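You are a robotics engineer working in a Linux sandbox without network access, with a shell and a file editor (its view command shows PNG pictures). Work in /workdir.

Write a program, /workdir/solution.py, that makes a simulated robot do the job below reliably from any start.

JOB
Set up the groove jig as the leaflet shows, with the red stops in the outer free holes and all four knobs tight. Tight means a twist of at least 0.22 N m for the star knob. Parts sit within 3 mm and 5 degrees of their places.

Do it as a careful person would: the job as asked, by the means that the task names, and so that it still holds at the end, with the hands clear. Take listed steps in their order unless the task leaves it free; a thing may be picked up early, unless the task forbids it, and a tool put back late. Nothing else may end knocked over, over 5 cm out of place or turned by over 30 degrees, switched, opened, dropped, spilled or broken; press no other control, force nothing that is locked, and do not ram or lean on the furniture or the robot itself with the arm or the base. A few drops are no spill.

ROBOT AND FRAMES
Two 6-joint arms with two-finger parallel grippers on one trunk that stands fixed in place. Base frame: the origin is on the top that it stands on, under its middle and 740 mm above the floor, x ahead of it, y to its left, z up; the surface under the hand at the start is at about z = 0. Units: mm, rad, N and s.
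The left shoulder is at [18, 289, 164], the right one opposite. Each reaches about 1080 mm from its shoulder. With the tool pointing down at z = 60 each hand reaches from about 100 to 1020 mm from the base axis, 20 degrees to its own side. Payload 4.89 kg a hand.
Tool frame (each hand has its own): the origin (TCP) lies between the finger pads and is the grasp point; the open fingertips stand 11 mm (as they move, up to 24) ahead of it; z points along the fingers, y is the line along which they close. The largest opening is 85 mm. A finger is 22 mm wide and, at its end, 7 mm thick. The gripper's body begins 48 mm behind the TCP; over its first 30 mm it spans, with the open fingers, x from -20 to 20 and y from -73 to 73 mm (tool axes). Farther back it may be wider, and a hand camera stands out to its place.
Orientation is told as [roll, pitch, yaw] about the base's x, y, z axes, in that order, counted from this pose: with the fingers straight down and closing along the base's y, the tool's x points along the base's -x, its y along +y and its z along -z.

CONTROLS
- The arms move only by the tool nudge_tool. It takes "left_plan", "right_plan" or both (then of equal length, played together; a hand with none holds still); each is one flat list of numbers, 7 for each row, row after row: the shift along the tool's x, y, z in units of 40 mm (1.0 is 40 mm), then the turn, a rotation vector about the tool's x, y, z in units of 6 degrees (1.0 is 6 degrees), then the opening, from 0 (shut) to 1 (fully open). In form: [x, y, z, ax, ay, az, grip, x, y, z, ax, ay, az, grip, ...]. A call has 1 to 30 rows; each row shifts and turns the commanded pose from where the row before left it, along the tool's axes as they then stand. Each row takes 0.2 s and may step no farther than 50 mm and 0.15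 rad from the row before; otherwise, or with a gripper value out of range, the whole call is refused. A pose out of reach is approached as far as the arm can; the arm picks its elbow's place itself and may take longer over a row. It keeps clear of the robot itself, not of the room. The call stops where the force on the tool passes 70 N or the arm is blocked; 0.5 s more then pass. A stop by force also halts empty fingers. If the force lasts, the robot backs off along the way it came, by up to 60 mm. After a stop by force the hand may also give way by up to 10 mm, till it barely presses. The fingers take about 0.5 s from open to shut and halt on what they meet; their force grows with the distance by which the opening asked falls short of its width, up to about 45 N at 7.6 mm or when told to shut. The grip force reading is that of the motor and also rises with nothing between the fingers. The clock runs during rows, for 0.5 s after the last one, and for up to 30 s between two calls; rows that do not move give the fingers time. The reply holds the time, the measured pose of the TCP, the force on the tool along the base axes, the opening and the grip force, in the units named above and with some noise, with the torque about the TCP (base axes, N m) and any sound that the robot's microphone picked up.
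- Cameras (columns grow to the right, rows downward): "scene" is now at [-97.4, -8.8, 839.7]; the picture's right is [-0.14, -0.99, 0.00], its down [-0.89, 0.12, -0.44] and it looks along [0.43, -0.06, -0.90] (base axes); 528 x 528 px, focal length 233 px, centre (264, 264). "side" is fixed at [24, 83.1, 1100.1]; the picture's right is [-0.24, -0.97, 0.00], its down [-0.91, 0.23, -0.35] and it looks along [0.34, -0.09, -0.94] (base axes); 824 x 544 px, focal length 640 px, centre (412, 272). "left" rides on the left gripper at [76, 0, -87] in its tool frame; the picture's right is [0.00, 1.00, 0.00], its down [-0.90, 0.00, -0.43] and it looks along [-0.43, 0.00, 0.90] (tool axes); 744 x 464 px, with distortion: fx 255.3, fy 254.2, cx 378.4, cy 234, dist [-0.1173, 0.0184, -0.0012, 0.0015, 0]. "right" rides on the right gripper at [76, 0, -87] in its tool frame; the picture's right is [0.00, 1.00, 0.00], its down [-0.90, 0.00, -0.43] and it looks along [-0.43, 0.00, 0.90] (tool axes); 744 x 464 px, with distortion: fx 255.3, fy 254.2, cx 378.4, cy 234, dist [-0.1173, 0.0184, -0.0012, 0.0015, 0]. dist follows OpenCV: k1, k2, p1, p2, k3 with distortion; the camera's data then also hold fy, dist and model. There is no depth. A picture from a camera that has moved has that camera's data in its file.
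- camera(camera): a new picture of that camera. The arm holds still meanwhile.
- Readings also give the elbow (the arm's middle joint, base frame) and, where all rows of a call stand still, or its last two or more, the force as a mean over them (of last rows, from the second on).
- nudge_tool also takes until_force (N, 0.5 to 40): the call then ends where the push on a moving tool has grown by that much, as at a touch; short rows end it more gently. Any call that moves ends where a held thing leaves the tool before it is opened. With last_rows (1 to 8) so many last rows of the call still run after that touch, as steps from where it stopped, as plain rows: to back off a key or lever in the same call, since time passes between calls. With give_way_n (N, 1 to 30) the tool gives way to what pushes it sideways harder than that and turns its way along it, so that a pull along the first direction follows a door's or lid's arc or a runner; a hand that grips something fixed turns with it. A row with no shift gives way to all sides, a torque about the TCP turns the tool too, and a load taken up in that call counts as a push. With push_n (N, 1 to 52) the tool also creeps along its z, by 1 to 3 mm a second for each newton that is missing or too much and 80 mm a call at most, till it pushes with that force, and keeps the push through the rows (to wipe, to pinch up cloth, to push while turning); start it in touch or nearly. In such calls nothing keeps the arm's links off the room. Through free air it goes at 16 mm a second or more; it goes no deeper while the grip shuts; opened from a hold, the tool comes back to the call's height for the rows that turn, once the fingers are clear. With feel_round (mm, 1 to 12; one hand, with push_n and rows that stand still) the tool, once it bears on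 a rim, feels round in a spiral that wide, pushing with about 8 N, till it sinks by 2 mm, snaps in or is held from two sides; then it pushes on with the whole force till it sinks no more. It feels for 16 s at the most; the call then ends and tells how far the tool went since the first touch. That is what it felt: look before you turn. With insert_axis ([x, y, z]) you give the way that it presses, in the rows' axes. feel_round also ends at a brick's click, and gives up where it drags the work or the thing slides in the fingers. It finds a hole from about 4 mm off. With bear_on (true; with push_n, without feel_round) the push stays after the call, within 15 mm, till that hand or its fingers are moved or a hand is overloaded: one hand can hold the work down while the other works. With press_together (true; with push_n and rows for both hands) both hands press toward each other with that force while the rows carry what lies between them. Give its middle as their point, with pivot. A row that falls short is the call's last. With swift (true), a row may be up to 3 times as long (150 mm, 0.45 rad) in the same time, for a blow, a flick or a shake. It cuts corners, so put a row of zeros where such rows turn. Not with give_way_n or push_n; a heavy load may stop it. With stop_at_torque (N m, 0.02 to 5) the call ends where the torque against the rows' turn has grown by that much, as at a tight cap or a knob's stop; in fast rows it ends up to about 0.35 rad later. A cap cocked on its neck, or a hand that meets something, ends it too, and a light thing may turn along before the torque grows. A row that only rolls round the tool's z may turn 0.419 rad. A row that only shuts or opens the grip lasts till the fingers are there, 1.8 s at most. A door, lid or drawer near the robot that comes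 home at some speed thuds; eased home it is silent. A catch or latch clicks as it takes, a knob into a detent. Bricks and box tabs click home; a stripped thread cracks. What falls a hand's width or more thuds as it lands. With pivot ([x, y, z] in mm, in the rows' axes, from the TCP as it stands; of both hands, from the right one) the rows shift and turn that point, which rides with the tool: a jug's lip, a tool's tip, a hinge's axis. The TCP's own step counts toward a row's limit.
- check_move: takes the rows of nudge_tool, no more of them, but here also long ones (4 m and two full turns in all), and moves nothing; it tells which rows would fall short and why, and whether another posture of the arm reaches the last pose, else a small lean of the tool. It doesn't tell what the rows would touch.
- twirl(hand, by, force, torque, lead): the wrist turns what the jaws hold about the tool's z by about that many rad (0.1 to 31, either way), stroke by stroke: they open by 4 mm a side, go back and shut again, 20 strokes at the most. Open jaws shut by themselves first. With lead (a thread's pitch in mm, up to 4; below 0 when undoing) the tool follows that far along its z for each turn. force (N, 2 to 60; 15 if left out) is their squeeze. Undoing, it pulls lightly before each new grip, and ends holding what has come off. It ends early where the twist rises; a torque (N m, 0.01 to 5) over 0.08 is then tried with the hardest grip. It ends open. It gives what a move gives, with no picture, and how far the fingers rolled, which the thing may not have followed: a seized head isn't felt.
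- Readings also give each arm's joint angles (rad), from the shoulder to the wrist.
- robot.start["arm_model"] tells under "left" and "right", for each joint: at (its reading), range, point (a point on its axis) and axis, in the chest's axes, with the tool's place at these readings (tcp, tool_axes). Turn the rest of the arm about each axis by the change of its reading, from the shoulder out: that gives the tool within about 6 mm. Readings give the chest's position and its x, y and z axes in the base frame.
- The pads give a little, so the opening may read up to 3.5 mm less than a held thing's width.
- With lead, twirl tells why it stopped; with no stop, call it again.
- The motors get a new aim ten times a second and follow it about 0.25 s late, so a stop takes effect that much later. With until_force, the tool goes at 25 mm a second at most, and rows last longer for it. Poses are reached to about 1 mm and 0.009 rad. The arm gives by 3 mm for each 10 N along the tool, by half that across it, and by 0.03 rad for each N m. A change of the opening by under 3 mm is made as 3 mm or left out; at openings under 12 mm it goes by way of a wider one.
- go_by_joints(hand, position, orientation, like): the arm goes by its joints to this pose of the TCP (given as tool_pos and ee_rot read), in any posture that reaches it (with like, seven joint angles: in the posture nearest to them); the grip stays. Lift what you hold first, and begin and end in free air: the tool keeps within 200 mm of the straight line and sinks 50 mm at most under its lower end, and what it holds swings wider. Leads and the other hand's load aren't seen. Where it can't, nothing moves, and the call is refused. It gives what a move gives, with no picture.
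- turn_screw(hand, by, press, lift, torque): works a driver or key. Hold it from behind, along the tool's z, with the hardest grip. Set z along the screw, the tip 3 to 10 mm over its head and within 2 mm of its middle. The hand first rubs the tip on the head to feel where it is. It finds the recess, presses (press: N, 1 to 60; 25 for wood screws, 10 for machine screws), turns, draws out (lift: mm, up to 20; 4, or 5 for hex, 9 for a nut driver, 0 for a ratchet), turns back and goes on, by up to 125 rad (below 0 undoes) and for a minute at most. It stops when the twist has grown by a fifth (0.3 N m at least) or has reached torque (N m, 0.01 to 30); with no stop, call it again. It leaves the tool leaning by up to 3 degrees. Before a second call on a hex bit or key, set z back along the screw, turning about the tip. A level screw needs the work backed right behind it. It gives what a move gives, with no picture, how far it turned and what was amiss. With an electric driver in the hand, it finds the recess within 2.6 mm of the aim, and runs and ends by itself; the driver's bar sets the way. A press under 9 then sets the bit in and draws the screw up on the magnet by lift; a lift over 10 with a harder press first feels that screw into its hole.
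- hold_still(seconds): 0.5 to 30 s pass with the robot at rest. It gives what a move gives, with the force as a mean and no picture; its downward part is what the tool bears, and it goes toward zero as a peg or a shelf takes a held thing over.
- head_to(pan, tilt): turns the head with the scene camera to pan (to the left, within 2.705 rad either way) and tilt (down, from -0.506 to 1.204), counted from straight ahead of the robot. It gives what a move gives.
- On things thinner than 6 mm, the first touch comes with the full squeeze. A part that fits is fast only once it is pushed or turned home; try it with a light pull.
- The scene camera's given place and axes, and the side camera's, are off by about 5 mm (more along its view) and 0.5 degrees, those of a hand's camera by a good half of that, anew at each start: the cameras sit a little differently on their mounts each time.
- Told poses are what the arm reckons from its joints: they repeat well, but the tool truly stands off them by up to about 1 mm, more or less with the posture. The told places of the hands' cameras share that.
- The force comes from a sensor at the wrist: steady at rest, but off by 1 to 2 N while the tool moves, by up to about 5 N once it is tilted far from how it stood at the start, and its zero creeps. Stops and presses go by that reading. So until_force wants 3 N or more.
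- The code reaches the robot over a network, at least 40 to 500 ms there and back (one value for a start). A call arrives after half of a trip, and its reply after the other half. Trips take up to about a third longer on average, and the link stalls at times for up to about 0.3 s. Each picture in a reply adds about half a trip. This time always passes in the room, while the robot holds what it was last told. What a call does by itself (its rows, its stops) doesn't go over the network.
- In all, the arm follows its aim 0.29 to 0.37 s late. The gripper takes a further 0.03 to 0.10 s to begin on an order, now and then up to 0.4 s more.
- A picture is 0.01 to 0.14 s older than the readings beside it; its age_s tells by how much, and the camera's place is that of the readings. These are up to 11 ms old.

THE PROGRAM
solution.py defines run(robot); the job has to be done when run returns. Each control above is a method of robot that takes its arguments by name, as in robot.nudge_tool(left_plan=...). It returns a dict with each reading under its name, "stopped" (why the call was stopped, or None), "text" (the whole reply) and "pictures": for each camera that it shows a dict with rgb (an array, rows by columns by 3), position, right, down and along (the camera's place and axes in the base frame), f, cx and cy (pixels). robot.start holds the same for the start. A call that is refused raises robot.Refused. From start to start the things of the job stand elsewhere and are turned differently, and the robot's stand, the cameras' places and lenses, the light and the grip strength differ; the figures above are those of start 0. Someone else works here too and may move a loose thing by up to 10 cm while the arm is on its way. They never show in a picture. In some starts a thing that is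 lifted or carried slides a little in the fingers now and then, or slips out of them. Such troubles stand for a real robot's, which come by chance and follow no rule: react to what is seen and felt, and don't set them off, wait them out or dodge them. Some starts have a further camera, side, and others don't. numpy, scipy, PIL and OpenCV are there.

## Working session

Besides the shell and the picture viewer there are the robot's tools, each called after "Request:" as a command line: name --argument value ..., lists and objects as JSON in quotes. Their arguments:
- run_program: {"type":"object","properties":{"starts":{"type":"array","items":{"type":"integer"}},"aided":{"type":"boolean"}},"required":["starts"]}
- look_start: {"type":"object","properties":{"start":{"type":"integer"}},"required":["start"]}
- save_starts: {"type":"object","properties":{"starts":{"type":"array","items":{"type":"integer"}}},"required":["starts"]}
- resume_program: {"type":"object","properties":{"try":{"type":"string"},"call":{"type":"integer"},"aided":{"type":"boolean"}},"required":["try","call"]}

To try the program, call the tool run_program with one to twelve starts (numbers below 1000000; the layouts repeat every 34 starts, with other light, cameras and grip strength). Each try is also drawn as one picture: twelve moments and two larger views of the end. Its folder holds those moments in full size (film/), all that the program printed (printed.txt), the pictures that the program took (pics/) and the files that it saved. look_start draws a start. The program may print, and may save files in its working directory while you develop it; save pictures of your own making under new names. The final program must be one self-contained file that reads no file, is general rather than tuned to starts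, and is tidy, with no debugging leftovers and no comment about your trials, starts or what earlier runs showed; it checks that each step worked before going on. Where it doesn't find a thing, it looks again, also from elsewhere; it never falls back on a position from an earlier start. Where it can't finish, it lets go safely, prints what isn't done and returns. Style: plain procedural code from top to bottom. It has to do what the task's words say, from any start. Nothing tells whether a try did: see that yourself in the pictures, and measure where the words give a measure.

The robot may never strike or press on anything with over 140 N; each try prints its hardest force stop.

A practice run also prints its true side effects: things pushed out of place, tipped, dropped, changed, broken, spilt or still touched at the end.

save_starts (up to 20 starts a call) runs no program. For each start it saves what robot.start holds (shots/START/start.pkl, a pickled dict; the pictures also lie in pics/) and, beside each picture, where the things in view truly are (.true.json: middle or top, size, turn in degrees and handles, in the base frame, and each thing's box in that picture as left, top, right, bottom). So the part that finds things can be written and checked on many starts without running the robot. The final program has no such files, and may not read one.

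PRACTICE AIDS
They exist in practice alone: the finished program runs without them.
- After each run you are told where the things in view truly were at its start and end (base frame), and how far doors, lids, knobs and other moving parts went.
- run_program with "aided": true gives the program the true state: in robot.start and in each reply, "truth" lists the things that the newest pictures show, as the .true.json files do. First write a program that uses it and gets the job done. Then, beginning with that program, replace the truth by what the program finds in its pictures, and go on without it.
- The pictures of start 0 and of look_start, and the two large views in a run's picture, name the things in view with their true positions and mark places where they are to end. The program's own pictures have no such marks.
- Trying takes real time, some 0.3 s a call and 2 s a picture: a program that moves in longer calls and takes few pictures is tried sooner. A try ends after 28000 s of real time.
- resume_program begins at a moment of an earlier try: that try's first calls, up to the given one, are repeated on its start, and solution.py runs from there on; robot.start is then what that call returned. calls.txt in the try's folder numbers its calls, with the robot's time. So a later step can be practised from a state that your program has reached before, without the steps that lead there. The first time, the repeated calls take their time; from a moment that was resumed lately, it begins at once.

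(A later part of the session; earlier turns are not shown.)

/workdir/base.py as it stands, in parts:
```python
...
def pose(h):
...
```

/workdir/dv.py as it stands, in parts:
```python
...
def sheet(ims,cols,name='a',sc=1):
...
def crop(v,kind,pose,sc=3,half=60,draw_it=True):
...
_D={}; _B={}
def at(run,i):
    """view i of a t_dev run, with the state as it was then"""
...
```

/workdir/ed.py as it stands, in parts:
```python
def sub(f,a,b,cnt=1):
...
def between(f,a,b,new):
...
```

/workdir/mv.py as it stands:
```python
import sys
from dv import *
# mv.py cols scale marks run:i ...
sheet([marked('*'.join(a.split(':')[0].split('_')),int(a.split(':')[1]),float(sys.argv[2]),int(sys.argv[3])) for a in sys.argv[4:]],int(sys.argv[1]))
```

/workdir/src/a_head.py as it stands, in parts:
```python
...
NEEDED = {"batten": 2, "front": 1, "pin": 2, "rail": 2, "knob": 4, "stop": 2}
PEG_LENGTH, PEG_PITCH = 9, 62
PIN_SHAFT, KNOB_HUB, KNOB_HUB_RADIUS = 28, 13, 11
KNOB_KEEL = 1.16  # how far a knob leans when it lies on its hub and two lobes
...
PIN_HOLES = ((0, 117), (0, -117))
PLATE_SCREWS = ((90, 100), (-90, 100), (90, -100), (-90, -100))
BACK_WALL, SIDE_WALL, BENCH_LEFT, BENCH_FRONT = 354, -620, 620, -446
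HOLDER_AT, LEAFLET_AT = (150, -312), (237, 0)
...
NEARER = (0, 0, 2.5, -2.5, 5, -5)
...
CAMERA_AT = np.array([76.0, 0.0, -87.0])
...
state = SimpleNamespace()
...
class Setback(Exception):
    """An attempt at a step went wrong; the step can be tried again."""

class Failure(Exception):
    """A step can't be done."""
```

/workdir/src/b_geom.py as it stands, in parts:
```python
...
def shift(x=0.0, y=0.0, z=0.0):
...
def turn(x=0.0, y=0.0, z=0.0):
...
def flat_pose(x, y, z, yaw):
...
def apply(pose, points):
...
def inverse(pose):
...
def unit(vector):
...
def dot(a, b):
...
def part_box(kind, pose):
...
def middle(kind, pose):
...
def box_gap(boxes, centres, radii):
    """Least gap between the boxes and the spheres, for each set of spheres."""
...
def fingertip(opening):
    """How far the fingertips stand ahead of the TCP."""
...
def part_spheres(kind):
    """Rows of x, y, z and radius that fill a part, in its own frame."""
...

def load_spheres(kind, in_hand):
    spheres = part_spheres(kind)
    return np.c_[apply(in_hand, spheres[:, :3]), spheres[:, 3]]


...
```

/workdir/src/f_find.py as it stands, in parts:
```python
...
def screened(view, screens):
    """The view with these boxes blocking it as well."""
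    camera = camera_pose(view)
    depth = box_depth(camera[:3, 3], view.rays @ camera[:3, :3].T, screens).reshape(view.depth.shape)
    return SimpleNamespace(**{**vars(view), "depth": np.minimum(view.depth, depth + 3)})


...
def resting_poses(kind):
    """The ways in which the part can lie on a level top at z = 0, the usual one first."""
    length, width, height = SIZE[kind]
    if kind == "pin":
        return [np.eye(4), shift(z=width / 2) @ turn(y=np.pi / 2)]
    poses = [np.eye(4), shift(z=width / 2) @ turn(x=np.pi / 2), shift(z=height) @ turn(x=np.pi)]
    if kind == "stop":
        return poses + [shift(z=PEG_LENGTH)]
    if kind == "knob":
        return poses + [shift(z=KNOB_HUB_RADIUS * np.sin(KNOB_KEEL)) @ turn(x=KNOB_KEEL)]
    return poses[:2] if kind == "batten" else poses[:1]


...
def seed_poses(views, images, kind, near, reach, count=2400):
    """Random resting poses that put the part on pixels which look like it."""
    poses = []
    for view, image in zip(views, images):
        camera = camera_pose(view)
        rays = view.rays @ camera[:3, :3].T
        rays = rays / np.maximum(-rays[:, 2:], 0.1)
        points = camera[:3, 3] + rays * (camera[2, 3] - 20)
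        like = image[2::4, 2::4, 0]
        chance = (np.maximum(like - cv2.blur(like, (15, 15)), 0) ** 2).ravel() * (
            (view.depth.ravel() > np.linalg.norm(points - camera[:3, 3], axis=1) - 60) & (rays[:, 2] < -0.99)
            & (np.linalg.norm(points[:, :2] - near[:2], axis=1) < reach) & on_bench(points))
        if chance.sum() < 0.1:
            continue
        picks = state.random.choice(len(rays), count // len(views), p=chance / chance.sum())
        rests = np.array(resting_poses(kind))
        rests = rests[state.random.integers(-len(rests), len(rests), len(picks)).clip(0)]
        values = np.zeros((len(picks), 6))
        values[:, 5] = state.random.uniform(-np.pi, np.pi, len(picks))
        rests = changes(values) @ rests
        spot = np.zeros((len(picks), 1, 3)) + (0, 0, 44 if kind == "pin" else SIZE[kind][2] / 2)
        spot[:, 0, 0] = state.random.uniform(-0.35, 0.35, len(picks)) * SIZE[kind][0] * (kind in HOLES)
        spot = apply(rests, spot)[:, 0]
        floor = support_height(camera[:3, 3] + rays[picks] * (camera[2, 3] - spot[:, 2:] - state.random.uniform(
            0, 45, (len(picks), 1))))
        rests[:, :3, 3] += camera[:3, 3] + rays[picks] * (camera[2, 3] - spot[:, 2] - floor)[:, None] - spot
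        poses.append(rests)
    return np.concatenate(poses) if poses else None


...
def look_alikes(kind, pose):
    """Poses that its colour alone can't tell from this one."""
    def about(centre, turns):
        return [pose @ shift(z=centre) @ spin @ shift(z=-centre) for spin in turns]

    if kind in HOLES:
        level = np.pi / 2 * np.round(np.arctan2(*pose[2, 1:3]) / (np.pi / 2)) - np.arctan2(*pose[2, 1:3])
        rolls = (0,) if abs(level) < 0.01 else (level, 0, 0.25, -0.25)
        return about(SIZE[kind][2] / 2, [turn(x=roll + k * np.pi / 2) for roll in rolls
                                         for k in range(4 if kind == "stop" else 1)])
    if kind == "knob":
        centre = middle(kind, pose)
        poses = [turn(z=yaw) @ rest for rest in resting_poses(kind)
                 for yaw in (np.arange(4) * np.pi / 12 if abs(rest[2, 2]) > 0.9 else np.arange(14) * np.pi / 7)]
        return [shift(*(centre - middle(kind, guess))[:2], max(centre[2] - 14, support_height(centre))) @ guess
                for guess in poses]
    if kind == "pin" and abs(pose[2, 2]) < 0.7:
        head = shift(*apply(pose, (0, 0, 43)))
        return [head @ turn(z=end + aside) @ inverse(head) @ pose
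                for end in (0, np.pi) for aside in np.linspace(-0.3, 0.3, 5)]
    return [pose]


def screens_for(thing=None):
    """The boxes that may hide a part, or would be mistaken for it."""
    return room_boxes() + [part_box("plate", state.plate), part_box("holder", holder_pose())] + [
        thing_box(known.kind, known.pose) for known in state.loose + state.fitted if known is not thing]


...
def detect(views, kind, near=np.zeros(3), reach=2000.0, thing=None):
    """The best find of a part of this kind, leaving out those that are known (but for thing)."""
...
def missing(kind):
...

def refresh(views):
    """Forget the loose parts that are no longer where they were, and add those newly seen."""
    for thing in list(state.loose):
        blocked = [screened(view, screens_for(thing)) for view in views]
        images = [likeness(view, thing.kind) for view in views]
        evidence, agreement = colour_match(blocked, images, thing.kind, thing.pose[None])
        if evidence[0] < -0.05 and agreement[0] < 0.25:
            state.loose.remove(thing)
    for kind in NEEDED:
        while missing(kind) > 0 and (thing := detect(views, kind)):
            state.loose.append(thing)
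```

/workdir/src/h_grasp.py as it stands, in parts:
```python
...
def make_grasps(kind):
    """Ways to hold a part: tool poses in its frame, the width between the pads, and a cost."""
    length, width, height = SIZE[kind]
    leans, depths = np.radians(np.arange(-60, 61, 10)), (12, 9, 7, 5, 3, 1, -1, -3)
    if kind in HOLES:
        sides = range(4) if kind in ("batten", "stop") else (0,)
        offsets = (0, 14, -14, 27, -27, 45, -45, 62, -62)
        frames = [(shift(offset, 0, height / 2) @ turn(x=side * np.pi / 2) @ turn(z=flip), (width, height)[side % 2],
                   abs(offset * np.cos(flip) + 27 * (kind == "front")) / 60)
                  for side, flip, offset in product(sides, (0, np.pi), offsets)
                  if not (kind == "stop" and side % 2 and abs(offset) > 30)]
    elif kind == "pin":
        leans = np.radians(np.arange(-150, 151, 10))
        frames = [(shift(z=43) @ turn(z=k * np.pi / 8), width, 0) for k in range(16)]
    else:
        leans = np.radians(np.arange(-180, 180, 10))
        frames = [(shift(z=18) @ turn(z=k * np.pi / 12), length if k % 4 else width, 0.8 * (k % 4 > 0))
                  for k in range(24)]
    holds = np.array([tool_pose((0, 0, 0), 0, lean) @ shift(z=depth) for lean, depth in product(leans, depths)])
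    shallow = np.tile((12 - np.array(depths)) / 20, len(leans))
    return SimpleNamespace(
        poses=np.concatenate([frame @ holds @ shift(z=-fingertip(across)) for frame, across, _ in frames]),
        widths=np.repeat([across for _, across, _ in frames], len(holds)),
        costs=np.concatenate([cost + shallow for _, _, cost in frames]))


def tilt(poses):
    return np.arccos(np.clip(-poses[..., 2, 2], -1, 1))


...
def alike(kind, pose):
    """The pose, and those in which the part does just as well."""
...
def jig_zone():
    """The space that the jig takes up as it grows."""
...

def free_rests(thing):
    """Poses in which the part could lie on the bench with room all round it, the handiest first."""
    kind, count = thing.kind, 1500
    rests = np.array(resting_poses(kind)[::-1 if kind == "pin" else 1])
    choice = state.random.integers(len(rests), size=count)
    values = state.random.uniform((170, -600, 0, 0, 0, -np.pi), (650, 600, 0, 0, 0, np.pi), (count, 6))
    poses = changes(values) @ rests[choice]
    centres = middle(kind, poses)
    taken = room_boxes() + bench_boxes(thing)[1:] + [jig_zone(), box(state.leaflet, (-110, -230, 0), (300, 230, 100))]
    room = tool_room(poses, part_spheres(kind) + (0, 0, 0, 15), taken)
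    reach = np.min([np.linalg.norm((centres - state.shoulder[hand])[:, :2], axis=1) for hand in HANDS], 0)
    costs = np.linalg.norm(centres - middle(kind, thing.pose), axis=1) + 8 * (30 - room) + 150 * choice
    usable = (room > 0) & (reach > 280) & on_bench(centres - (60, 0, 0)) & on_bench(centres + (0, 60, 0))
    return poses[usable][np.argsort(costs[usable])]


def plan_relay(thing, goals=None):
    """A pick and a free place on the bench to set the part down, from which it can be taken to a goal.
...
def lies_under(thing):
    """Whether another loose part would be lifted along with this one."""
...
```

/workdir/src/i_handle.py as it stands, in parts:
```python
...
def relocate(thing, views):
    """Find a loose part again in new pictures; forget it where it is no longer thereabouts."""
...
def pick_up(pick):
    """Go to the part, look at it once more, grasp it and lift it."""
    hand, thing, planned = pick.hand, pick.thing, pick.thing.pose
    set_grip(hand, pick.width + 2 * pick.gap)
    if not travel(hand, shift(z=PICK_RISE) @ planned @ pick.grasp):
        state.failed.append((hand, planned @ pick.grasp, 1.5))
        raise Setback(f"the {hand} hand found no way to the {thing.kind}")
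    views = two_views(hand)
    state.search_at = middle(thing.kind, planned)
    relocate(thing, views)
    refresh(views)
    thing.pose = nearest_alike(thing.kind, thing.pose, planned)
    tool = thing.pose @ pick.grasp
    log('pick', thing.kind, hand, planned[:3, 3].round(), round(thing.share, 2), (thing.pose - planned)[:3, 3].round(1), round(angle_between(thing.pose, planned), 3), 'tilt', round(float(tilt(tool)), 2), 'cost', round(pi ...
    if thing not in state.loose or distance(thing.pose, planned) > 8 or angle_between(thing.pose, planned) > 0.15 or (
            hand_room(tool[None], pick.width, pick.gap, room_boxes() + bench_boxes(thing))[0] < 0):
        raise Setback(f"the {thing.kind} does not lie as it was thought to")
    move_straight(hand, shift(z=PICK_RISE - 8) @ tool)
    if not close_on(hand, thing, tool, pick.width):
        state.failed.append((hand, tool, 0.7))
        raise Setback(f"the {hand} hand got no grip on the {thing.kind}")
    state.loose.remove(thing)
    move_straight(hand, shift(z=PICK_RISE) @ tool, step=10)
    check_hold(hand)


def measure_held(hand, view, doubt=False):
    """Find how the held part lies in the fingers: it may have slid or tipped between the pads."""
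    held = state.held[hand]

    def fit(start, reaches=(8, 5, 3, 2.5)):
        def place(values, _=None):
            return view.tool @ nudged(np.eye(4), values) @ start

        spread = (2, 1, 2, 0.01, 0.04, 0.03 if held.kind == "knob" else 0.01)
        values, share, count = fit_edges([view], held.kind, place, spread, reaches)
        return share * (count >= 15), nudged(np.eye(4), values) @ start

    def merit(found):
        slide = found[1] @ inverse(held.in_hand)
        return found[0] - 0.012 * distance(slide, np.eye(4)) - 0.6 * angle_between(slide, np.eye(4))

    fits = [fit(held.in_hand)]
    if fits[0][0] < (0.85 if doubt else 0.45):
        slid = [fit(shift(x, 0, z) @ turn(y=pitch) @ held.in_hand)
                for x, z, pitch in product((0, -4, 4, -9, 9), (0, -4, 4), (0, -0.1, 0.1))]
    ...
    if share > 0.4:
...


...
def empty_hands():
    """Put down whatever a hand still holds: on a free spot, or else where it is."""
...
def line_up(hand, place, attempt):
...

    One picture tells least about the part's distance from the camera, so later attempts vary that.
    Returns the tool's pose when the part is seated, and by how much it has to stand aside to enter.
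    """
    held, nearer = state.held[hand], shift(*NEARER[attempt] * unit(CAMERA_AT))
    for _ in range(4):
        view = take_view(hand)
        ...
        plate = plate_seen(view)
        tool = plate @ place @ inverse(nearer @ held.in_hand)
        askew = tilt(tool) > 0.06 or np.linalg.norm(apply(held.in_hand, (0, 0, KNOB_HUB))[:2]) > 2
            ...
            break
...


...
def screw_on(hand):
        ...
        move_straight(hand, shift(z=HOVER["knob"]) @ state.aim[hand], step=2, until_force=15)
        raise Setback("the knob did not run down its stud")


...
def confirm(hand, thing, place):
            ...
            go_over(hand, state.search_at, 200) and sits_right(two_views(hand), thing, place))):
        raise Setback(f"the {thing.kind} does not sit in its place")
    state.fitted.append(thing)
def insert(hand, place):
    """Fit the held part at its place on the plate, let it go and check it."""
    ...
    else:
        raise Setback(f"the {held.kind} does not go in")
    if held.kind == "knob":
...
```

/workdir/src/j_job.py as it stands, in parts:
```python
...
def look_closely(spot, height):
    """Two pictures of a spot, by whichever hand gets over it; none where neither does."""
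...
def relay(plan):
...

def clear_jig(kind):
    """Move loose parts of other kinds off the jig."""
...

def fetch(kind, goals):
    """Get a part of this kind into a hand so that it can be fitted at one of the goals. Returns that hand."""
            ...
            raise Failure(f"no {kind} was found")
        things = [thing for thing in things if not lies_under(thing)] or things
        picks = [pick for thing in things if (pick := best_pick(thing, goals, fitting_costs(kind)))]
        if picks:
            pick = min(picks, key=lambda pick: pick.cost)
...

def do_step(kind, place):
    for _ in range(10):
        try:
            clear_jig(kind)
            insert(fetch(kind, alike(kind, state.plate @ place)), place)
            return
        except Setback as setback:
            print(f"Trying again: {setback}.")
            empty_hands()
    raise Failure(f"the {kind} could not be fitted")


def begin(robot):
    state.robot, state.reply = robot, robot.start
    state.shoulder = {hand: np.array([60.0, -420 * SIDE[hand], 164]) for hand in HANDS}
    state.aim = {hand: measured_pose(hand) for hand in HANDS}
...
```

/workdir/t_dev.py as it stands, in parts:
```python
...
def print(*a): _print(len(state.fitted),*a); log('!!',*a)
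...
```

View /workdir/pics/a.png

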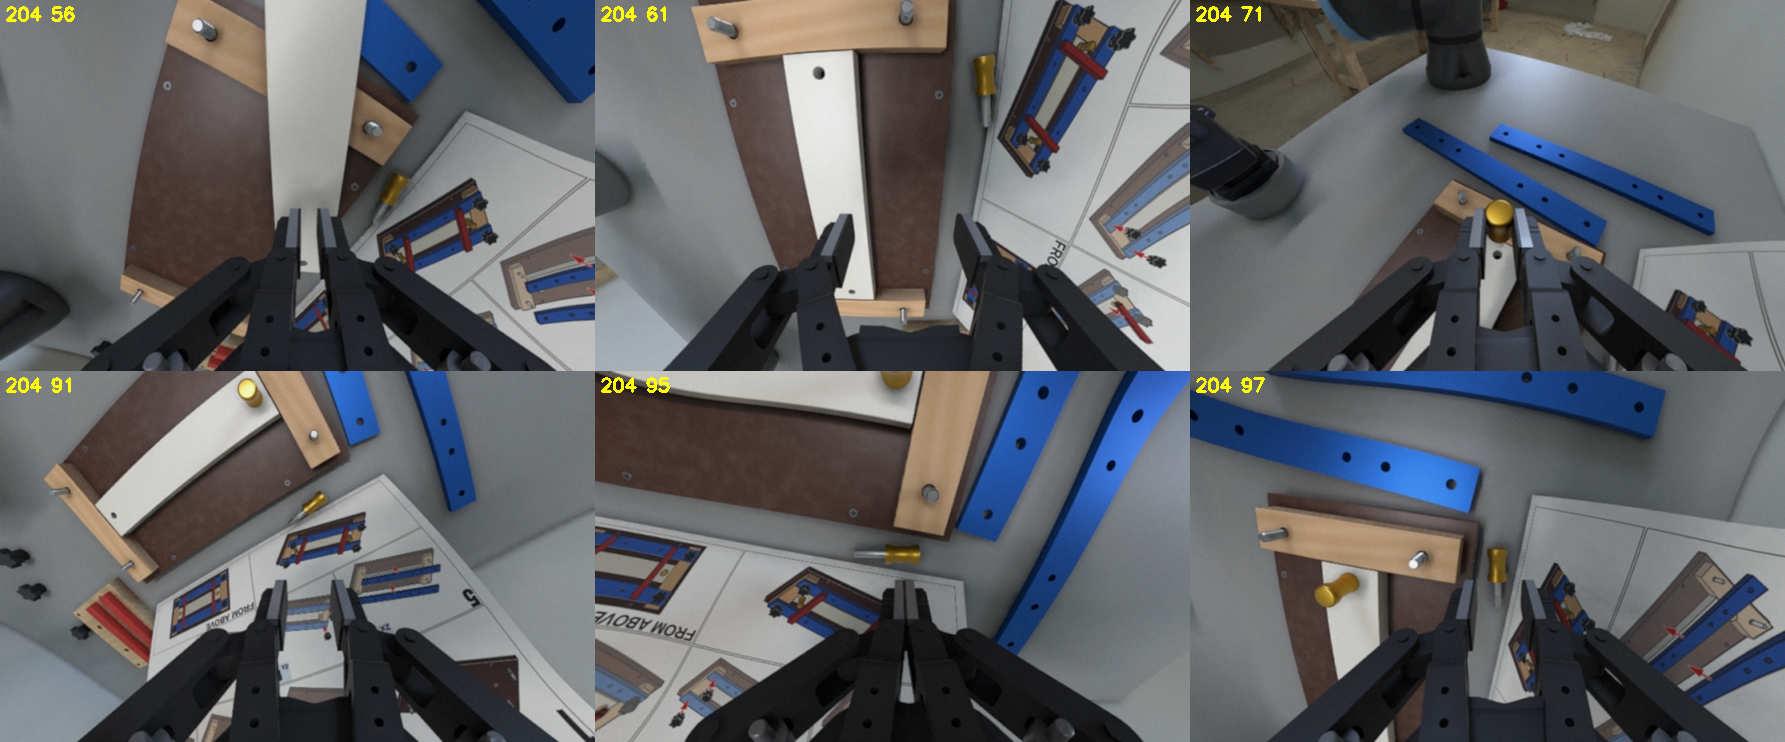

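```bash
cd /workdir && python3 lg.py 021_216 'rail t=' 200 '^  plate|^  twirl|SOUND|NO WAY.*(dropped|left the)|^  held|^  grasp' | cut -c1-105 | awk 'NR<=75'
```

```text
# 359 rail t=552 real=560 v74-75
pick rail left [386 339 0] 1.0 [-0.4 -0.6 -0.3] 0.003 tilt 0.0 cost 0.61
DROP rail [422 181 107] plate [396 25]
!! rail slipped out of the left hand.
SEARCH rail v76-79
r(367,277,5|1.00|0.86) v80-81
pick rail left [367 277 -0] 0.81 [-0.1 0.1 0.1] 0.0 tilt 0.0 cost 1.37 v82 v83
 lower None [0.5 -0.3 3.2] [-2.1 -2.1 5 0.13 0.04 -0.08]
 lower None [0.2 -0.1 0.1] [-2.7 -1.3 -0.2 0.01 0.07 -0.12]
 seat stopped in row 6 (le [0.2 -0.2 4.6] [-1 -1.2 -1.6 0.07 -0.11 -0.01] v84 v85
 lower None [0.4 0.1 3.1] [-2.4 -0.4 8.9 0.14 0.16 0.01]
 lower None [0.2 0.3 -0.4] [-2.5 -1.9 0.2 -0.02 0.1 0.03]
 seat stopped in row 5 (le [0.1 -0.1 4.4] [-0.4 -1.1 -1.1 0.07 -0.1 -0.01] v86 v87
 lower None [0.1 0.9 -0.3] [-2.8 0.6 0.9 -0.01 0.08 0.04]
 seat stopped in row 4 (le [0.2 0.6 6.1] [-0.7 -0.3 -1.3 0.09 -0.13 0.02] v88 v89
 lower None [0.7 -1.3 2 ] [-0.1 -3.5 5.6 0.42 0.06 0.03]
 lower None [0.4 -1.7 -0.2] [-0.3 -2.9 0.5 -0.1 -0.04 0.02]
 seat stopped in row 6 (le [0.2 -2 3 ] [-0.5 -3.9 -1.2 0.11 -0.11 0.03] v90-91
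 seated 0.72 165 [-0.06 -0.01 4.52] [3 6.1] v92-93
 seated 0.88 215 [0.05 0.09 5.06] [3.3 6.8]
!! rail does not sit in its place.
SEARCH rail v94-97
r(458,24,48|1.00|0.93) v98-99
pick rail left [458 25 43] 0.89 [0.3 -0 0.2] 0.008 tilt 0.03 cost 0.56 v100 v101
 lower None [-0.1 0.1 0.5] [0.7 -1.4 0.3 -0.1 0.08 0.02]
 seat stopped in row 5 (le [-0.2 -0.5 6.3] [-0.4 -1 -0.9 0.05 -0.1 0.01] v102 v103 v104
 lower None [0.1 0.4 -0.2] [-0.7 -1 -0.1 0.04 0.03 -0.05]
 seat stopped in row 4 (le [0.3 0 6.3] [-0.7 -1 -0.8 0.08 -0.11 0.01] v105 v106
 lower None [-0.5 0.7 -0.3] [0 0 0.1 0.04 0 0.01]
 seat stopped in row 4 (le [0.1 0.6 7.7] [-0.3 -1.2 -0.7 0.27 -0.14 0 ] v107 v108
 lower None [0.2 0.4 3.5] [-1.6 -0.6 9.5 0.25 0.07 0.06]
 lower None [0.1 -1.5 1.8] [-0.4 -5.6 5.1 -0.06 0.02 0.01] v109
 lower None [-0.2 0.9 7.4] [-3.5 1.4 19.7 0.21 0.2 0.06]
 lower None [0.4 0.4 7.5] [-2.2 0.4 19.5 0.1 0.2 0 ] v110 v111
 lower None [-0.1 0.8 2.5] [-1.9 -0.2 7.8 0.29 0.04 0.06]
 lower None [0.3 -0.1 2.3] [-0.7 -1.7 7.8 0.01 0.07 0.04]
!! rail does not go in. v112
 put down [223.3 -99.2 6.2] True v113-114
pick rail right [223 -99 0] 0.95 [-0.1 0.3 0.1] 0.0 tilt 0.0 cost 0.52 v115 v116
 lower None [-0.5 -0.1 0.5] [-1.5 0.3 0.3 -0.03 -0.21 -0.01]
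 seat stopped in row 4 (ri [-0.3 -0.6 7 ] [0.8 -0.5 -0.3 -0.02 0.1 0.03] v117 v118
 lower None [-0.3 0.2 -1.3] [-0.2 -1.7 0 -0.23 -0.08 -0.02]
 lower None [0.3 -0 -1 ] [0.4 -1.4 -0.9 -0.28 -0.06 0.1 ] v119
 lower None [0.3 1.3 7.2] [-2.1 -3.1 19.7 0 0.03 0.05]
 lower None [1.2 2 7 ] [-1.9 1 18.5 -0.18 0.05 -0.03] v120
 lower None [0.2 0.8 -0.6] [0.1 -0.2 1.6 0.05 0 0.02]
 seat stopped in row 5 (ri [0.1 0.8 5.1] [1 -0.1 -1.2 -0.01 0.14 0.02] v121 v122
 lower None [0.7 0.6 9.4] [-3.4 -0.7 23.1 -0.15 -0.02 0.01]
 lower None [1.1 0.8 9.3] [-2.7 -1.1 23 -0.1 0.09 0.02] v123 v124
 lower None [-0.2 1.1 0.4] [0.2 3.6 3.1 0.3 0.07 0.02]
 lower None [-0.1 1.5 -1.1] [-0.5 3.8 0.5 0.06 0.07 0.11]
 seat stopped in row 6 (ri [-0.3 1.4 2.8] [0.9 4 -0.3 0.17 0.03 -0.01] v125-126
 seated 0.66 144 [-0.26 -0.99 4.18] [4.4 4.2] v127-128
 seated 0.8 185 [-0.58 -0.35 7.13] [8.8 5.5]
!! rail does not sit in its place.
SEARCH rail v129-132
r(458,24,49|1.00|1.00) v133-134
pick rail left [458 24 44] 0.92 [-0.3 0.1 -0.3] 0.047 tilt 0.04 cost 0.66 v135 v136
 lower None [-0.2 -0 -1 ] [-1.8 -0.7 0.2 0.03 0.08 -0.02]
 seat stopped in row 5 (le [0.3 -0.3 6.4] [-0.7 -1.4 -0.9 0.28 -0.09 0 ] v137 v138
 lower None [-0.2 -0.2 -0.1] [0.5 0 0.1 0 0.09 0.01]
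 seat stopped in row 4 (le [0.1 -0.2 6.5] [-1 -1.1 -0.8 0.36 -0.07 -0.01] v139 v140
 lower None [0.1 0.5 -0.1] [0.2 0.9 0.1 -0.06 0.05 0.02]
 seat stopped in row 4 (le [0.1 0.6 7.9] [-0.6 -0.6 -0.6 0.25 -0.06 -0.02] v141 v142
 lower None [-0.2 -1.4 2 ] [-0.6 -3.5 5.1 0.12 0 0.05]
 lower None [0 -1.7 -0.5] [-0.5 -3.7 0.1 -0.07 -0.05 -0.02]
 seat stopped in row 5 (le [0.5 -2.1 4.6] [-0.3 -5.9 -0.8 0.28 -0.09 -0.01] v143 v144 v145
 lower None [0 2.9 0.3] [-0.1 4.5 1.3 0.2 0 -0.02]
 seat stopped in row 4 (le [0.1 3 9 ] [-0.7 2.5 0.3 0.31 -0.11 0.04] v146 v147
 lower None [-0.8 -1.2 2.6] [-1.4 -0.3 8.3 0.1 0.01 0.02]
 lower None [-0.2 -2.1 2.7] [-0.8 -2.1 8.5 0.01 0.03 -0.01]
!! rail does not go in. v148
 put down [245.8 -30.5 5.2] True v149-150
pick rail right [246 -31 0] 0.96 [0.7 0.4 0.2] 0.001 tilt 0.0 cost 0.52 v151 v152
 lower None [-0.5 -0.4 0.9] [0.1 0.6 0.2 -0.09 0.01 -0.01]
```

```bash
cd /workdir && python3 tp.py 021_220 pin 66 111 | cut -c1-170; python3 mv.py 3 0.8 0 021_220:79 021_220:82 021_220:90 021_216:107 021_216:125 021_216:140
```

```text
66 {'centre': [612.0, -471.0, 29.0], 'size': [18.0, 18.0, 58.0], 'yaw': 73.0, 'tilt': 0, 'foot_top_z': [0.0, 58.0]}
66 {'centre': [456.0, -137.0, 29.0], 'size': [18.0, 18.0, 58.0], 'yaw': -1.0, 'tilt': 0, 'foot_top_z': [0.0, 58.0]}
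69 {'centre': [442.0, 87.0, 27.0], 'size': [18.0, 18.0, 58.0], 'yaw': 66.0, 'tilt': 90, 'foot_top_z': [17.0, 37.0]}
75 {'centre': [345.0, 91.0, 98.0], 'size': [18.0, 18.0, 58.0], 'yaw': 39.0, 'tilt': 1, 'foot_top_z': [69.0, 127.0]}
76 {'centre': [345.0, 91.0, 73.0], 'size': [18.0, 18.0, 58.0], 'yaw': 39.0, 'tilt': 1, 'foot_top_z': [44.0, 102.0]}
77 {'centre': [346.0, 91.0, 37.0], 'size': [18.0, 18.0, 58.0], 'yaw': 39.0, 'tilt': 0, 'foot_top_z': [8.0, 66.0]}
78 {'centre': [442.0, 87.0, 27.0], 'size': [18.0, 18.0, 58.0], 'yaw': 66.0, 'tilt': 90, 'foot_top_z': [17.0, 37.0]}
81 {'centre': [450.0, 90.0, 25.0], 'size': [18.0, 18.0, 58.0], 'yaw': -94.0, 'tilt': 87, 'foot_top_z': [13.0, 38.0]}
85 {'centre': [452.0, 93.0, 25.0], 'size': [18.0, 18.0, 58.0], 'yaw': 59.0, 'tilt': 86, 'foot_top_z': [13.0, 37.0]}
85 {'centre': [346.0, 91.0, 37.0], 'size': [18.0, 18.0, 58.0], 'yaw': 39.0, 'tilt': 0, 'foot_top_z': [8.0, 66.0]}
89 {'centre': [452.0, 95.0, 25.0], 'size': [18.0, 18.0, 58.0], 'yaw': 63.0, 'tilt': 86, 'foot_top_z': [13.0, 37.0]}
91 {'centre': [452.0, 97.0, 25.0], 'size': [18.0, 18.0, 58.0], 'yaw': 68.0, 'tilt': 86, 'foot_top_z': [13.0, 37.0]}
97 {'centre': [447.0, 92.0, 26.0], 'size': [18.0, 18.0, 58.0], 'yaw': -93.0, 'tilt': 89, 'foot_top_z': [15.0, 37.0]}
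97 {'centre': [346.0, 91.0, 37.0], 'size': [18.0, 18.0, 58.0], 'yaw': 39.0, 'tilt': 0, 'foot_top_z': [8.0, 66.0]}
105 {'centre': [444.0, 89.0, 27.0], 'size': [18.0, 18.0, 58.0], 'yaw': -97.0, 'tilt': 90, 'foot_top_z': [14.0, 40.0]}
```

View /workdir/pics/a.png

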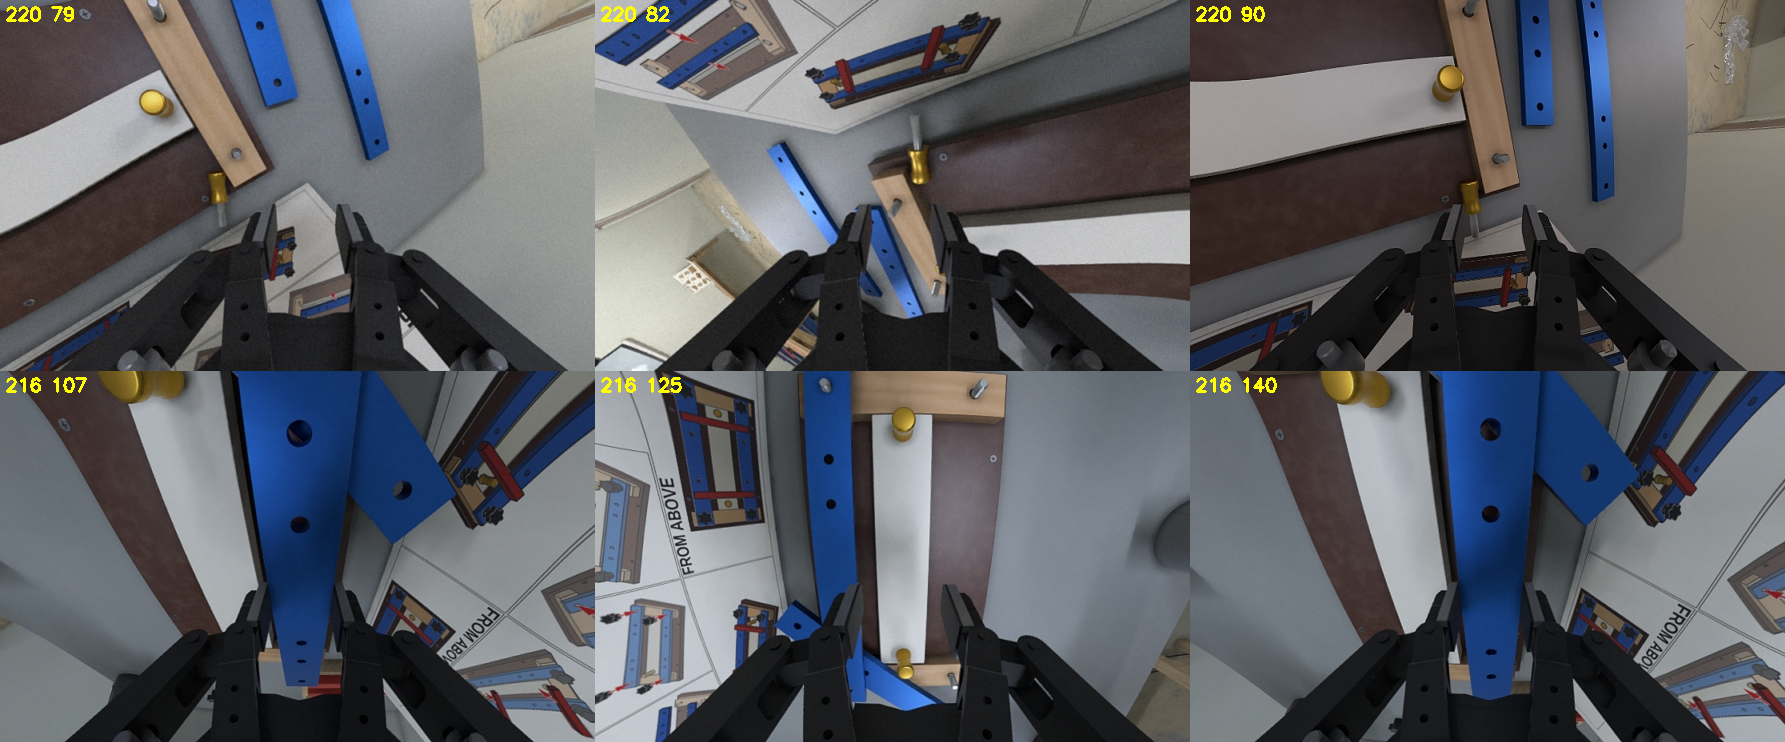

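```bash
cd /workdir && grep -n "r(" runs/021_start216/log.txt | sed 's/ k(.*s([^)]*)//' | cut -c1-200 | head; python3 tp.py 021_216 rail 0 233 | cut -c1-140 | head -5;  python3 mv.py 2 0.8 1 021_216:76 021_216:77 021_216:79 021_216:81
```

```text
2:b(257,-234,9|1.00|0.89) b(143,-18,9|1.00|1.00) f(282,486,9|1.00|0.75) p(393,-235,29|1.00|0.98) p(457,-433,29|1.00|0.88) r(386,339,5|1.00|0.84) r(367,277,6|1.00|0.89)
10:b(257,-234,9|1.00|0.89) f(282,486,9|1.00|0.75) p(393,-235,29|1.00|0.98) p(457,-433,29|1.00|0.88) r(386,339,5|1.00|0.84) r(367,277,6|1.00|0.89) b(352,152,27|1.00|0.99) [view 23] [view 24]
28:f(282,486,9|1.00|0.75) p(393,-235,29|1.00|0.98) p(457,-433,29|1.00|0.88) r(386,339,5|1.00|0.84) r(367,277,6|1.00|0.89) b(330,-171,18|0.00|0.88) [view 35] [view 36]
50:p(393,-235,29|1.00|0.98) p(457,-433,29|1.00|0.88) r(386,339,5|1.00|0.84) f(395,263,18|1.00|0.97) r(228,283,-1|1.00|0.78) [view 50] [view 51]
57:p(393,-235,29|1.00|0.98) p(457,-433,29|1.00|0.88) r(386,339,5|1.00|0.84) r(228,283,-1|1.00|0.78) f(391,87,39|1.00|1.00) [view 56] [view 57]
104:k(522,-419,12|1.00|0.91) r(228,283,-1|1.00|0.78) r(367,277,5|1.00|0.86) [view 80] [view 81]
140:k(522,-419,12|1.00|0.91) r(228,283,-1|1.00|0.78) r(458,24,48|1.00|0.93) [view 98] [view 99]
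223:k(522,-419,12|1.00|0.91) r(228,283,-1|1.00|0.78) r(458,24,49|1.00|1.00) [view 133] [view 134]
309:k(522,-419,12|1.00|0.91) r(228,283,-1|1.00|0.78) r(458,24,49|1.00|0.99) [view 170] [view 171]
0 {'centre': [367.0, 277.0, 5.0], 'size': [340.0, 38.0, 10.0], 'yaw': -2.0, 'tilt': 0, 'foot_top_z': [0.0, 10.0]}
0 {'centre': [386.0, 338.0, 5.0], 'size': [340.0, 38.0, 10.0], 'yaw': 0.0, 'tilt': 0, 'foot_top_z': [0.0, 10.0]}
90 {'centre': [459.0, 24.0, 48.0], 'size': [340.0, 38.0, 10.0], 'yaw': -90.0, 'tilt': 2, 'foot_top_z': [37.0, 58.0]}
90 {'centre': [399.0, 195.0, 43.0], 'size': [340.0, 38.0, 10.0], 'yaw': -47.0, 'tilt': 178, 'foot_top_z': [34.0, 53.0]}
105 {'centre': [458.0, 24.0, 67.0], 'size': [340.0, 38.0, 10.0], 'yaw': -90.0, 'tilt': 5, 'foot_top_z': [47.0, 88.0]}
```

View /workdir/pics/a.png

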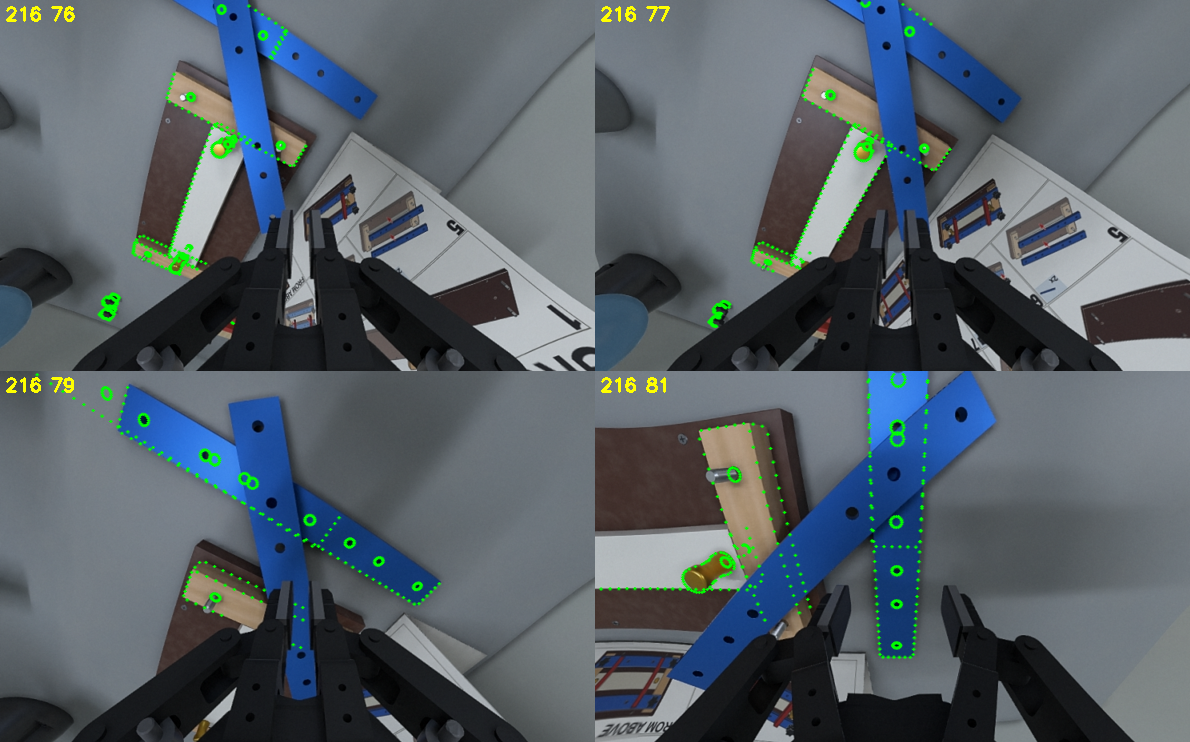

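```bash
cd /workdir && cat > c1.py <<'E'
from ed import *
H,G,F,I,J='src/a_head.py','src/h_grasp.py','src/f_find.py','src/i_handle.py','src/j_job.py'
sub(H,"PLATE_SCREWS = ((90, 100), (-90, 100), (90, -100), (-90, -100))\n","")
sub(H,"PIN_SHAFT, KNOB_HUB, KNOB_HUB_RADIUS = 28, 13, 11","PIN_SHAFT, PIN_SHAFT_WIDTH, PIN_HEAD = 28, 8, 43\nKNOB_HUB, KNOB_HUB_RADIUS = 13, 11")
# pin grasps
sub(G,'''        frames = [(shift(z=43) @ turn(z=k * np.pi / 8), width, 0) for k in range(16)]
''','''        frames = [(shift(z=z) @ turn(z=k * np.pi / 8), across, cost) for k in range(16)
                  for z, across, cost in ((PIN_HEAD, width, 0), (33, width, 1), (9, PIN_SHAFT_WIDTH, 1))]
''')
between(G,"    return SimpleNamespace(\n        poses=np.concatenate([frame @ holds","def tilt(",'''    grasps = SimpleNamespace(
        poses=np.concatenate([frame @ holds @ shift(z=-fingertip(across)) for frame, across, _ in frames]),
        widths=np.repeat([across for _, across, _ in frames], len(holds)),
        costs=np.concatenate([cost + shallow for _, _, cost in frames]))
    if kind == "pin":
        grasps.costs += pin_costs(grasps.poses, grasps.widths)
    return grasps


def pin_costs(tools, widths):
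    """The pads must reach past a pin's axis and bear on one part of it, and the camera should see its shaft."""
    along = tools[:, :3, 2]
    tips = tools[:, :3, 3] + along * fingertip(widths)[:, None]
    slant = np.hypot(along[:, 0], along[:, 1])
    past = dot(tips[:, :2], along[:, :2]) / np.maximum(slant, 1e-6) + 11 * np.abs(along[:, 2])
    unsafe = (past < 3.5) | ((widths == PIN_SHAFT_WIDTH) & (along[:, 2] < -0.4))
    hidden = unit(apply(tools, CAMERA_AT[None])[:, 0] - (0, 0, PIN_HEAD))[:, 2] > 0.92
    return np.where(unsafe, np.inf, np.maximum(6 - past, 0) / 5 + 1.5 * hidden * slant)


''')
sub(G,'rests = np.array(resting_poses(kind)[::-1 if kind == "pin" else 1])','rests = np.array(resting_poses(kind)[1::-1] if kind == "pin" else resting_poses(kind))')
sub(G,'''def free_rests(thing):''','''def on_jig(thing):
    return clearance(thing, [jig_zone()]) < 0


def free_rests(thing):''')
sub(F,"        return [np.eye(4), shift(z=width / 2) @ turn(y=np.pi / 2)]\n","        return [np.eye(4), shift(z=width / 2) @ turn(y=np.pi / 2), shift(z=height) @ turn(x=np.pi)]\n")
sub(F,"(0, 0, 44 if kind","(0, 0, PIN_HEAD if kind")
between(F,'    if kind == "pin" and abs(pose[2, 2]) < 0.7:','def screens_for','''    if abs(pose[2, 2]) > 0.9:
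        return about(PIN_HEAD, [np.eye(4), turn(x=np.pi)])
    head, heading = apply(pose, (0, 0, PIN_HEAD)), np.arctan2(pose[1, 2], pose[0, 2])
    return [pose] + [flat_pose(*head, heading + end + aside) @ turn(y=np.pi / 2 + rise) @ shift(z=-PIN_HEAD)
                     for end, aside, rise in product((0, np.pi), (-0.25, 0, 0.25), (-0.3, 0, 0.3, 0.6))]


''')
between(F,"    for kind in NEEDED:\n        while missing(kind) > 0",None,'''    for kind in NEEDED:
        for _ in range(missing(kind)):
            if not note(detect(views, kind)):
                break
''')
sub(F,"def refresh(views):",'''def note(thing):
    """Add a find to the loose parts, in place of any that would have to be inside it. Returns the find."""
    if thing:
        state.loose = [known for known in state.loose if known.kind != thing.kind
                       or clearance(known, [part_box(thing.kind, thing.pose)]) > -7] + [thing]
    return thing


def refresh(views):''')
sub('src/b_geom.py',"def load_spheres(",'''def clearance(thing, boxes):
    spheres = part_spheres(thing.kind)
    return box_gap(boxes, apply(thing.pose, spheres[:, :3]), spheres[:, 3])


def load_spheres(''')
between(J,"def clear_jig(kind):","def fetch(",'''def inspect_jig():
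    """Look for parts that lie about on the jig, even if they are thought to be elsewhere."""
    if views := look_closely(state.plate[:3, 3], 280):
        refresh(views)
        for kind in NEEDED:
            if sum(thing.kind == kind for thing in state.fitted) < NEEDED[kind]:
                note(detect(views, kind, state.plate[:3, 3], 220))


def clear_jig(kind):
    """Move loose parts of other kinds off the jig."""
    for thing in list(state.loose):
        if thing.kind != kind and thing in state.loose and on_jig(thing) and (plan := plan_relay(thing)):
            relay(plan)


''')
sub(J,"        things = [thing for thing in things if not lies_under(thing)] or things\n","        things = [thing for thing in things if not lies_under(thing)] or things\n        things = [thing for thing in things if on_jig(thing)] or things\n")
between(J,"def do_step(","def begin(",'''def do_step(kind, place):
    for _ in range(14):
        try:
            clear_jig(kind)
            insert(fetch(kind, alike(kind, state.plate @ place)), place)
            return
        except Setback as setback:
            print(f"Trying again: {setback}.")
            empty_hands()
            if isinstance(setback, Misfit):
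                inspect_jig()
    raise Failure(f"the {kind} could not be fitted")


''')
sub(H,'class Failure(Exception):','''class Misfit(Setback):
    """A part did not go to its place on the jig."""


class Failure(Exception):''')
sub(I,'raise Setback(f"the {thing.kind} does not sit in its place")','raise Misfit(f"the {thing.kind} does not sit in its place")')
sub(I,'raise Setback(f"the {held.kind} does not go in")','raise Misfit(f"the {held.kind} does not go in")')
sub(I,'raise Setback("the knob did not run down its stud")','raise Misfit("the knob did not run down its stud")')
sub(I,'''        raise Setback(f"the {thing.kind} does not lie as it was thought to")''','''        state.failed.append((hand, planned @ pick.grasp, 0.3))
        raise Setback(f"the {thing.kind} does not lie as it was thought to")''')
sub(I,'''    held, nearer = state.held[hand], shift(*NEARER[attempt] * unit(CAMERA_AT))
''','''    held = state.held[hand]
    unsure = np.cross((0, 1, 0), held.in_hand[:3, 2]) if held.kind == "pin" else unit(CAMERA_AT)
''')
sub(I,"inverse(nearer @ held.in_hand)","inverse(shift(*NEARER[attempt] * unsure) @ held.in_hand)")
sub(I,"    One picture tells least about the part's distance from the camera, so later attempts vary that.","    One picture tells least about the part's distance from the camera and a pin's lean, so later attempts vary that.")
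E
python3 c1.py && ./mk.sh t_dev.py t_grp.py t_drop.py && cat > c2.py <<'E'
from dv import *
import time
def tr(run,i):
    d=glob.glob('runs/'+run)[0]; import dv
    return [(t['centre'],t.get('tilt')) for t in dv._D[os.path.abspath(d)][i][3]['truth'] or [] if 'pin' in t['name']]
for run,I in (('021*204',(69,80,82,84,96,122,124,134,140,154,174)),('021*220',(79,81,85,89,97,105))):
  for i in I:
    v1=at(run,i); v2=at(run,i+1); eye=v2.tool[:3,3]
    t=min((t for t in state.loose if t.kind=='pin'),key=lambda t:np.linalg.norm(t.pose[:3,3]-eye))
    old=t.pose.copy(); t0=time.time(); relocate(t,[v1,v2])
    f=lambda p:'%s tilt %.0f'%(middle('pin',p).round(),np.degrees(np.arccos(p[2,2])))
    print(run,i,f(old),'->',f(t.pose),round(t.share,2),t in state.loose,'%.1fs'%(time.time()-t0),[x for x in tr(run,i+1) if np.linalg.norm(np.array(x[0])-eye)<130][:2])
E
python3 c2.py
```

```text
021*204 69 [337. 105.  45.] tilt 90 -> [337. 105.  45.] tilt 90 0.76 True 0.8s []
021*204 80 [212.  58.  17.] tilt 90 -> [218.  86.  16.] tilt 91 0.47 True 1.9s []
021*204 82 [218.  85.   9.] tilt 90 -> [212.  58.   9.] tilt 90 0.63 True 4.5s []
021*204 84 [212.  58.   9.] tilt 90 -> [212.  58.   9.] tilt 90 0.86 True 0.8s []
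021*204 96 [470. 107.   9.] tilt 90 -> [470. 106.   9.] tilt 90 0.76 True 0.8s []
021*204 122 [383. -91.  27.] tilt 90 -> [380. -96.  31.] tilt 107 0.69 True 1.7s []
021*204 124 [381. -96.  27.] tilt 90 -> [380. -95.  31.] tilt 107 0.68 True 2.8s []
021*204 134 [ 334. -280.    9.] tilt 90 -> [ 334. -280.    9.] tilt 90 0.52 False 1.9s [([345.0, -271.0, 29.0], 180)]
021*204 140 [ 346. -270.    4.] tilt 3 -> [ 345. -270.   29.] tilt 180 0.71 True 1.3s [([345.0, -271.0, 29.0], 180)]
021*204 154 [ 346. -141.   40.] tilt 1 -> [ 346. -142.   65.] tilt 180 0.67 True 1.3s [([346.0, -142.0, 65.0], 180)]
021*204 174 [ 358. -139.   40.] tilt 1 -> [ 375. -138.   52.] tilt 124 0.46 True 2.2s [([358.0, -139.0, 65.0], 180)]
021*220 79 [442.  88.  27.] tilt 90 -> [418.  99.  27.] tilt 90 0.74 True 3.6s [([442.0, 87.0, 27.0], 90), ([346.0, 91.0, 37.0], 0)]
021*220 81 [443.  87.  27.] tilt 90 -> [450.  89.  26.] tilt 91 0.6 True 3.5s [([450.0, 90.0, 25.0], 87), ([346.0, 91.0, 37.0], 0)]
021*220 85 [451.  89.  25.] tilt 87 -> [452.  94.  26.] tilt 86 0.85 True 0.9s [([452.0, 93.0, 25.0], 86), ([346.0, 91.0, 37.0], 0)]
021*220 89 [453.  94.  25.] tilt 85 -> [451.  96.  26.] tilt 86 0.8 True 0.8s [([452.0, 95.0, 25.0], 86), ([346.0, 91.0, 37.0], 0)]
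021*220 97 [436.  72.  25.] tilt 86 -> [447.  92.  26.] tilt 90 0.68 True 3.7s [([447.0, 92.0, 26.0], 89), ([346.0, 91.0, 37.0], 0)]
021*220 105 [432.  67.  25.] tilt 90 -> [444.  90.  27.] tilt 90 0.72 True 4.0s [([444.0, 89.0, 27.0], 90), ([346.0, 91.0, 37.0], 0)]
```

```bash
cd /workdir && cat > c2.py <<'E'
from dv import *
ims=[]
for run,I in (('021*204',(80,174,134)),('021*220',(79,81))):
  for i in I:
    v1=at(run,i); v2=at(run,i+1); eye=v2.tool[:3,3]
    t=min((t for t in state.loose if t.kind=='pin'),key=lambda t:np.linalg.norm(t.pose[:3,3]-eye))
    relocate(t,[v1,v2])
    ims.append(np.vstack([crop(v,'pin',t.pose,2,75,d) for v,d in ((v1,0),(v2,0),(v2,1))]))
sheet(ims,5)
E
python3 c2.py
```

```text
(no output)
```

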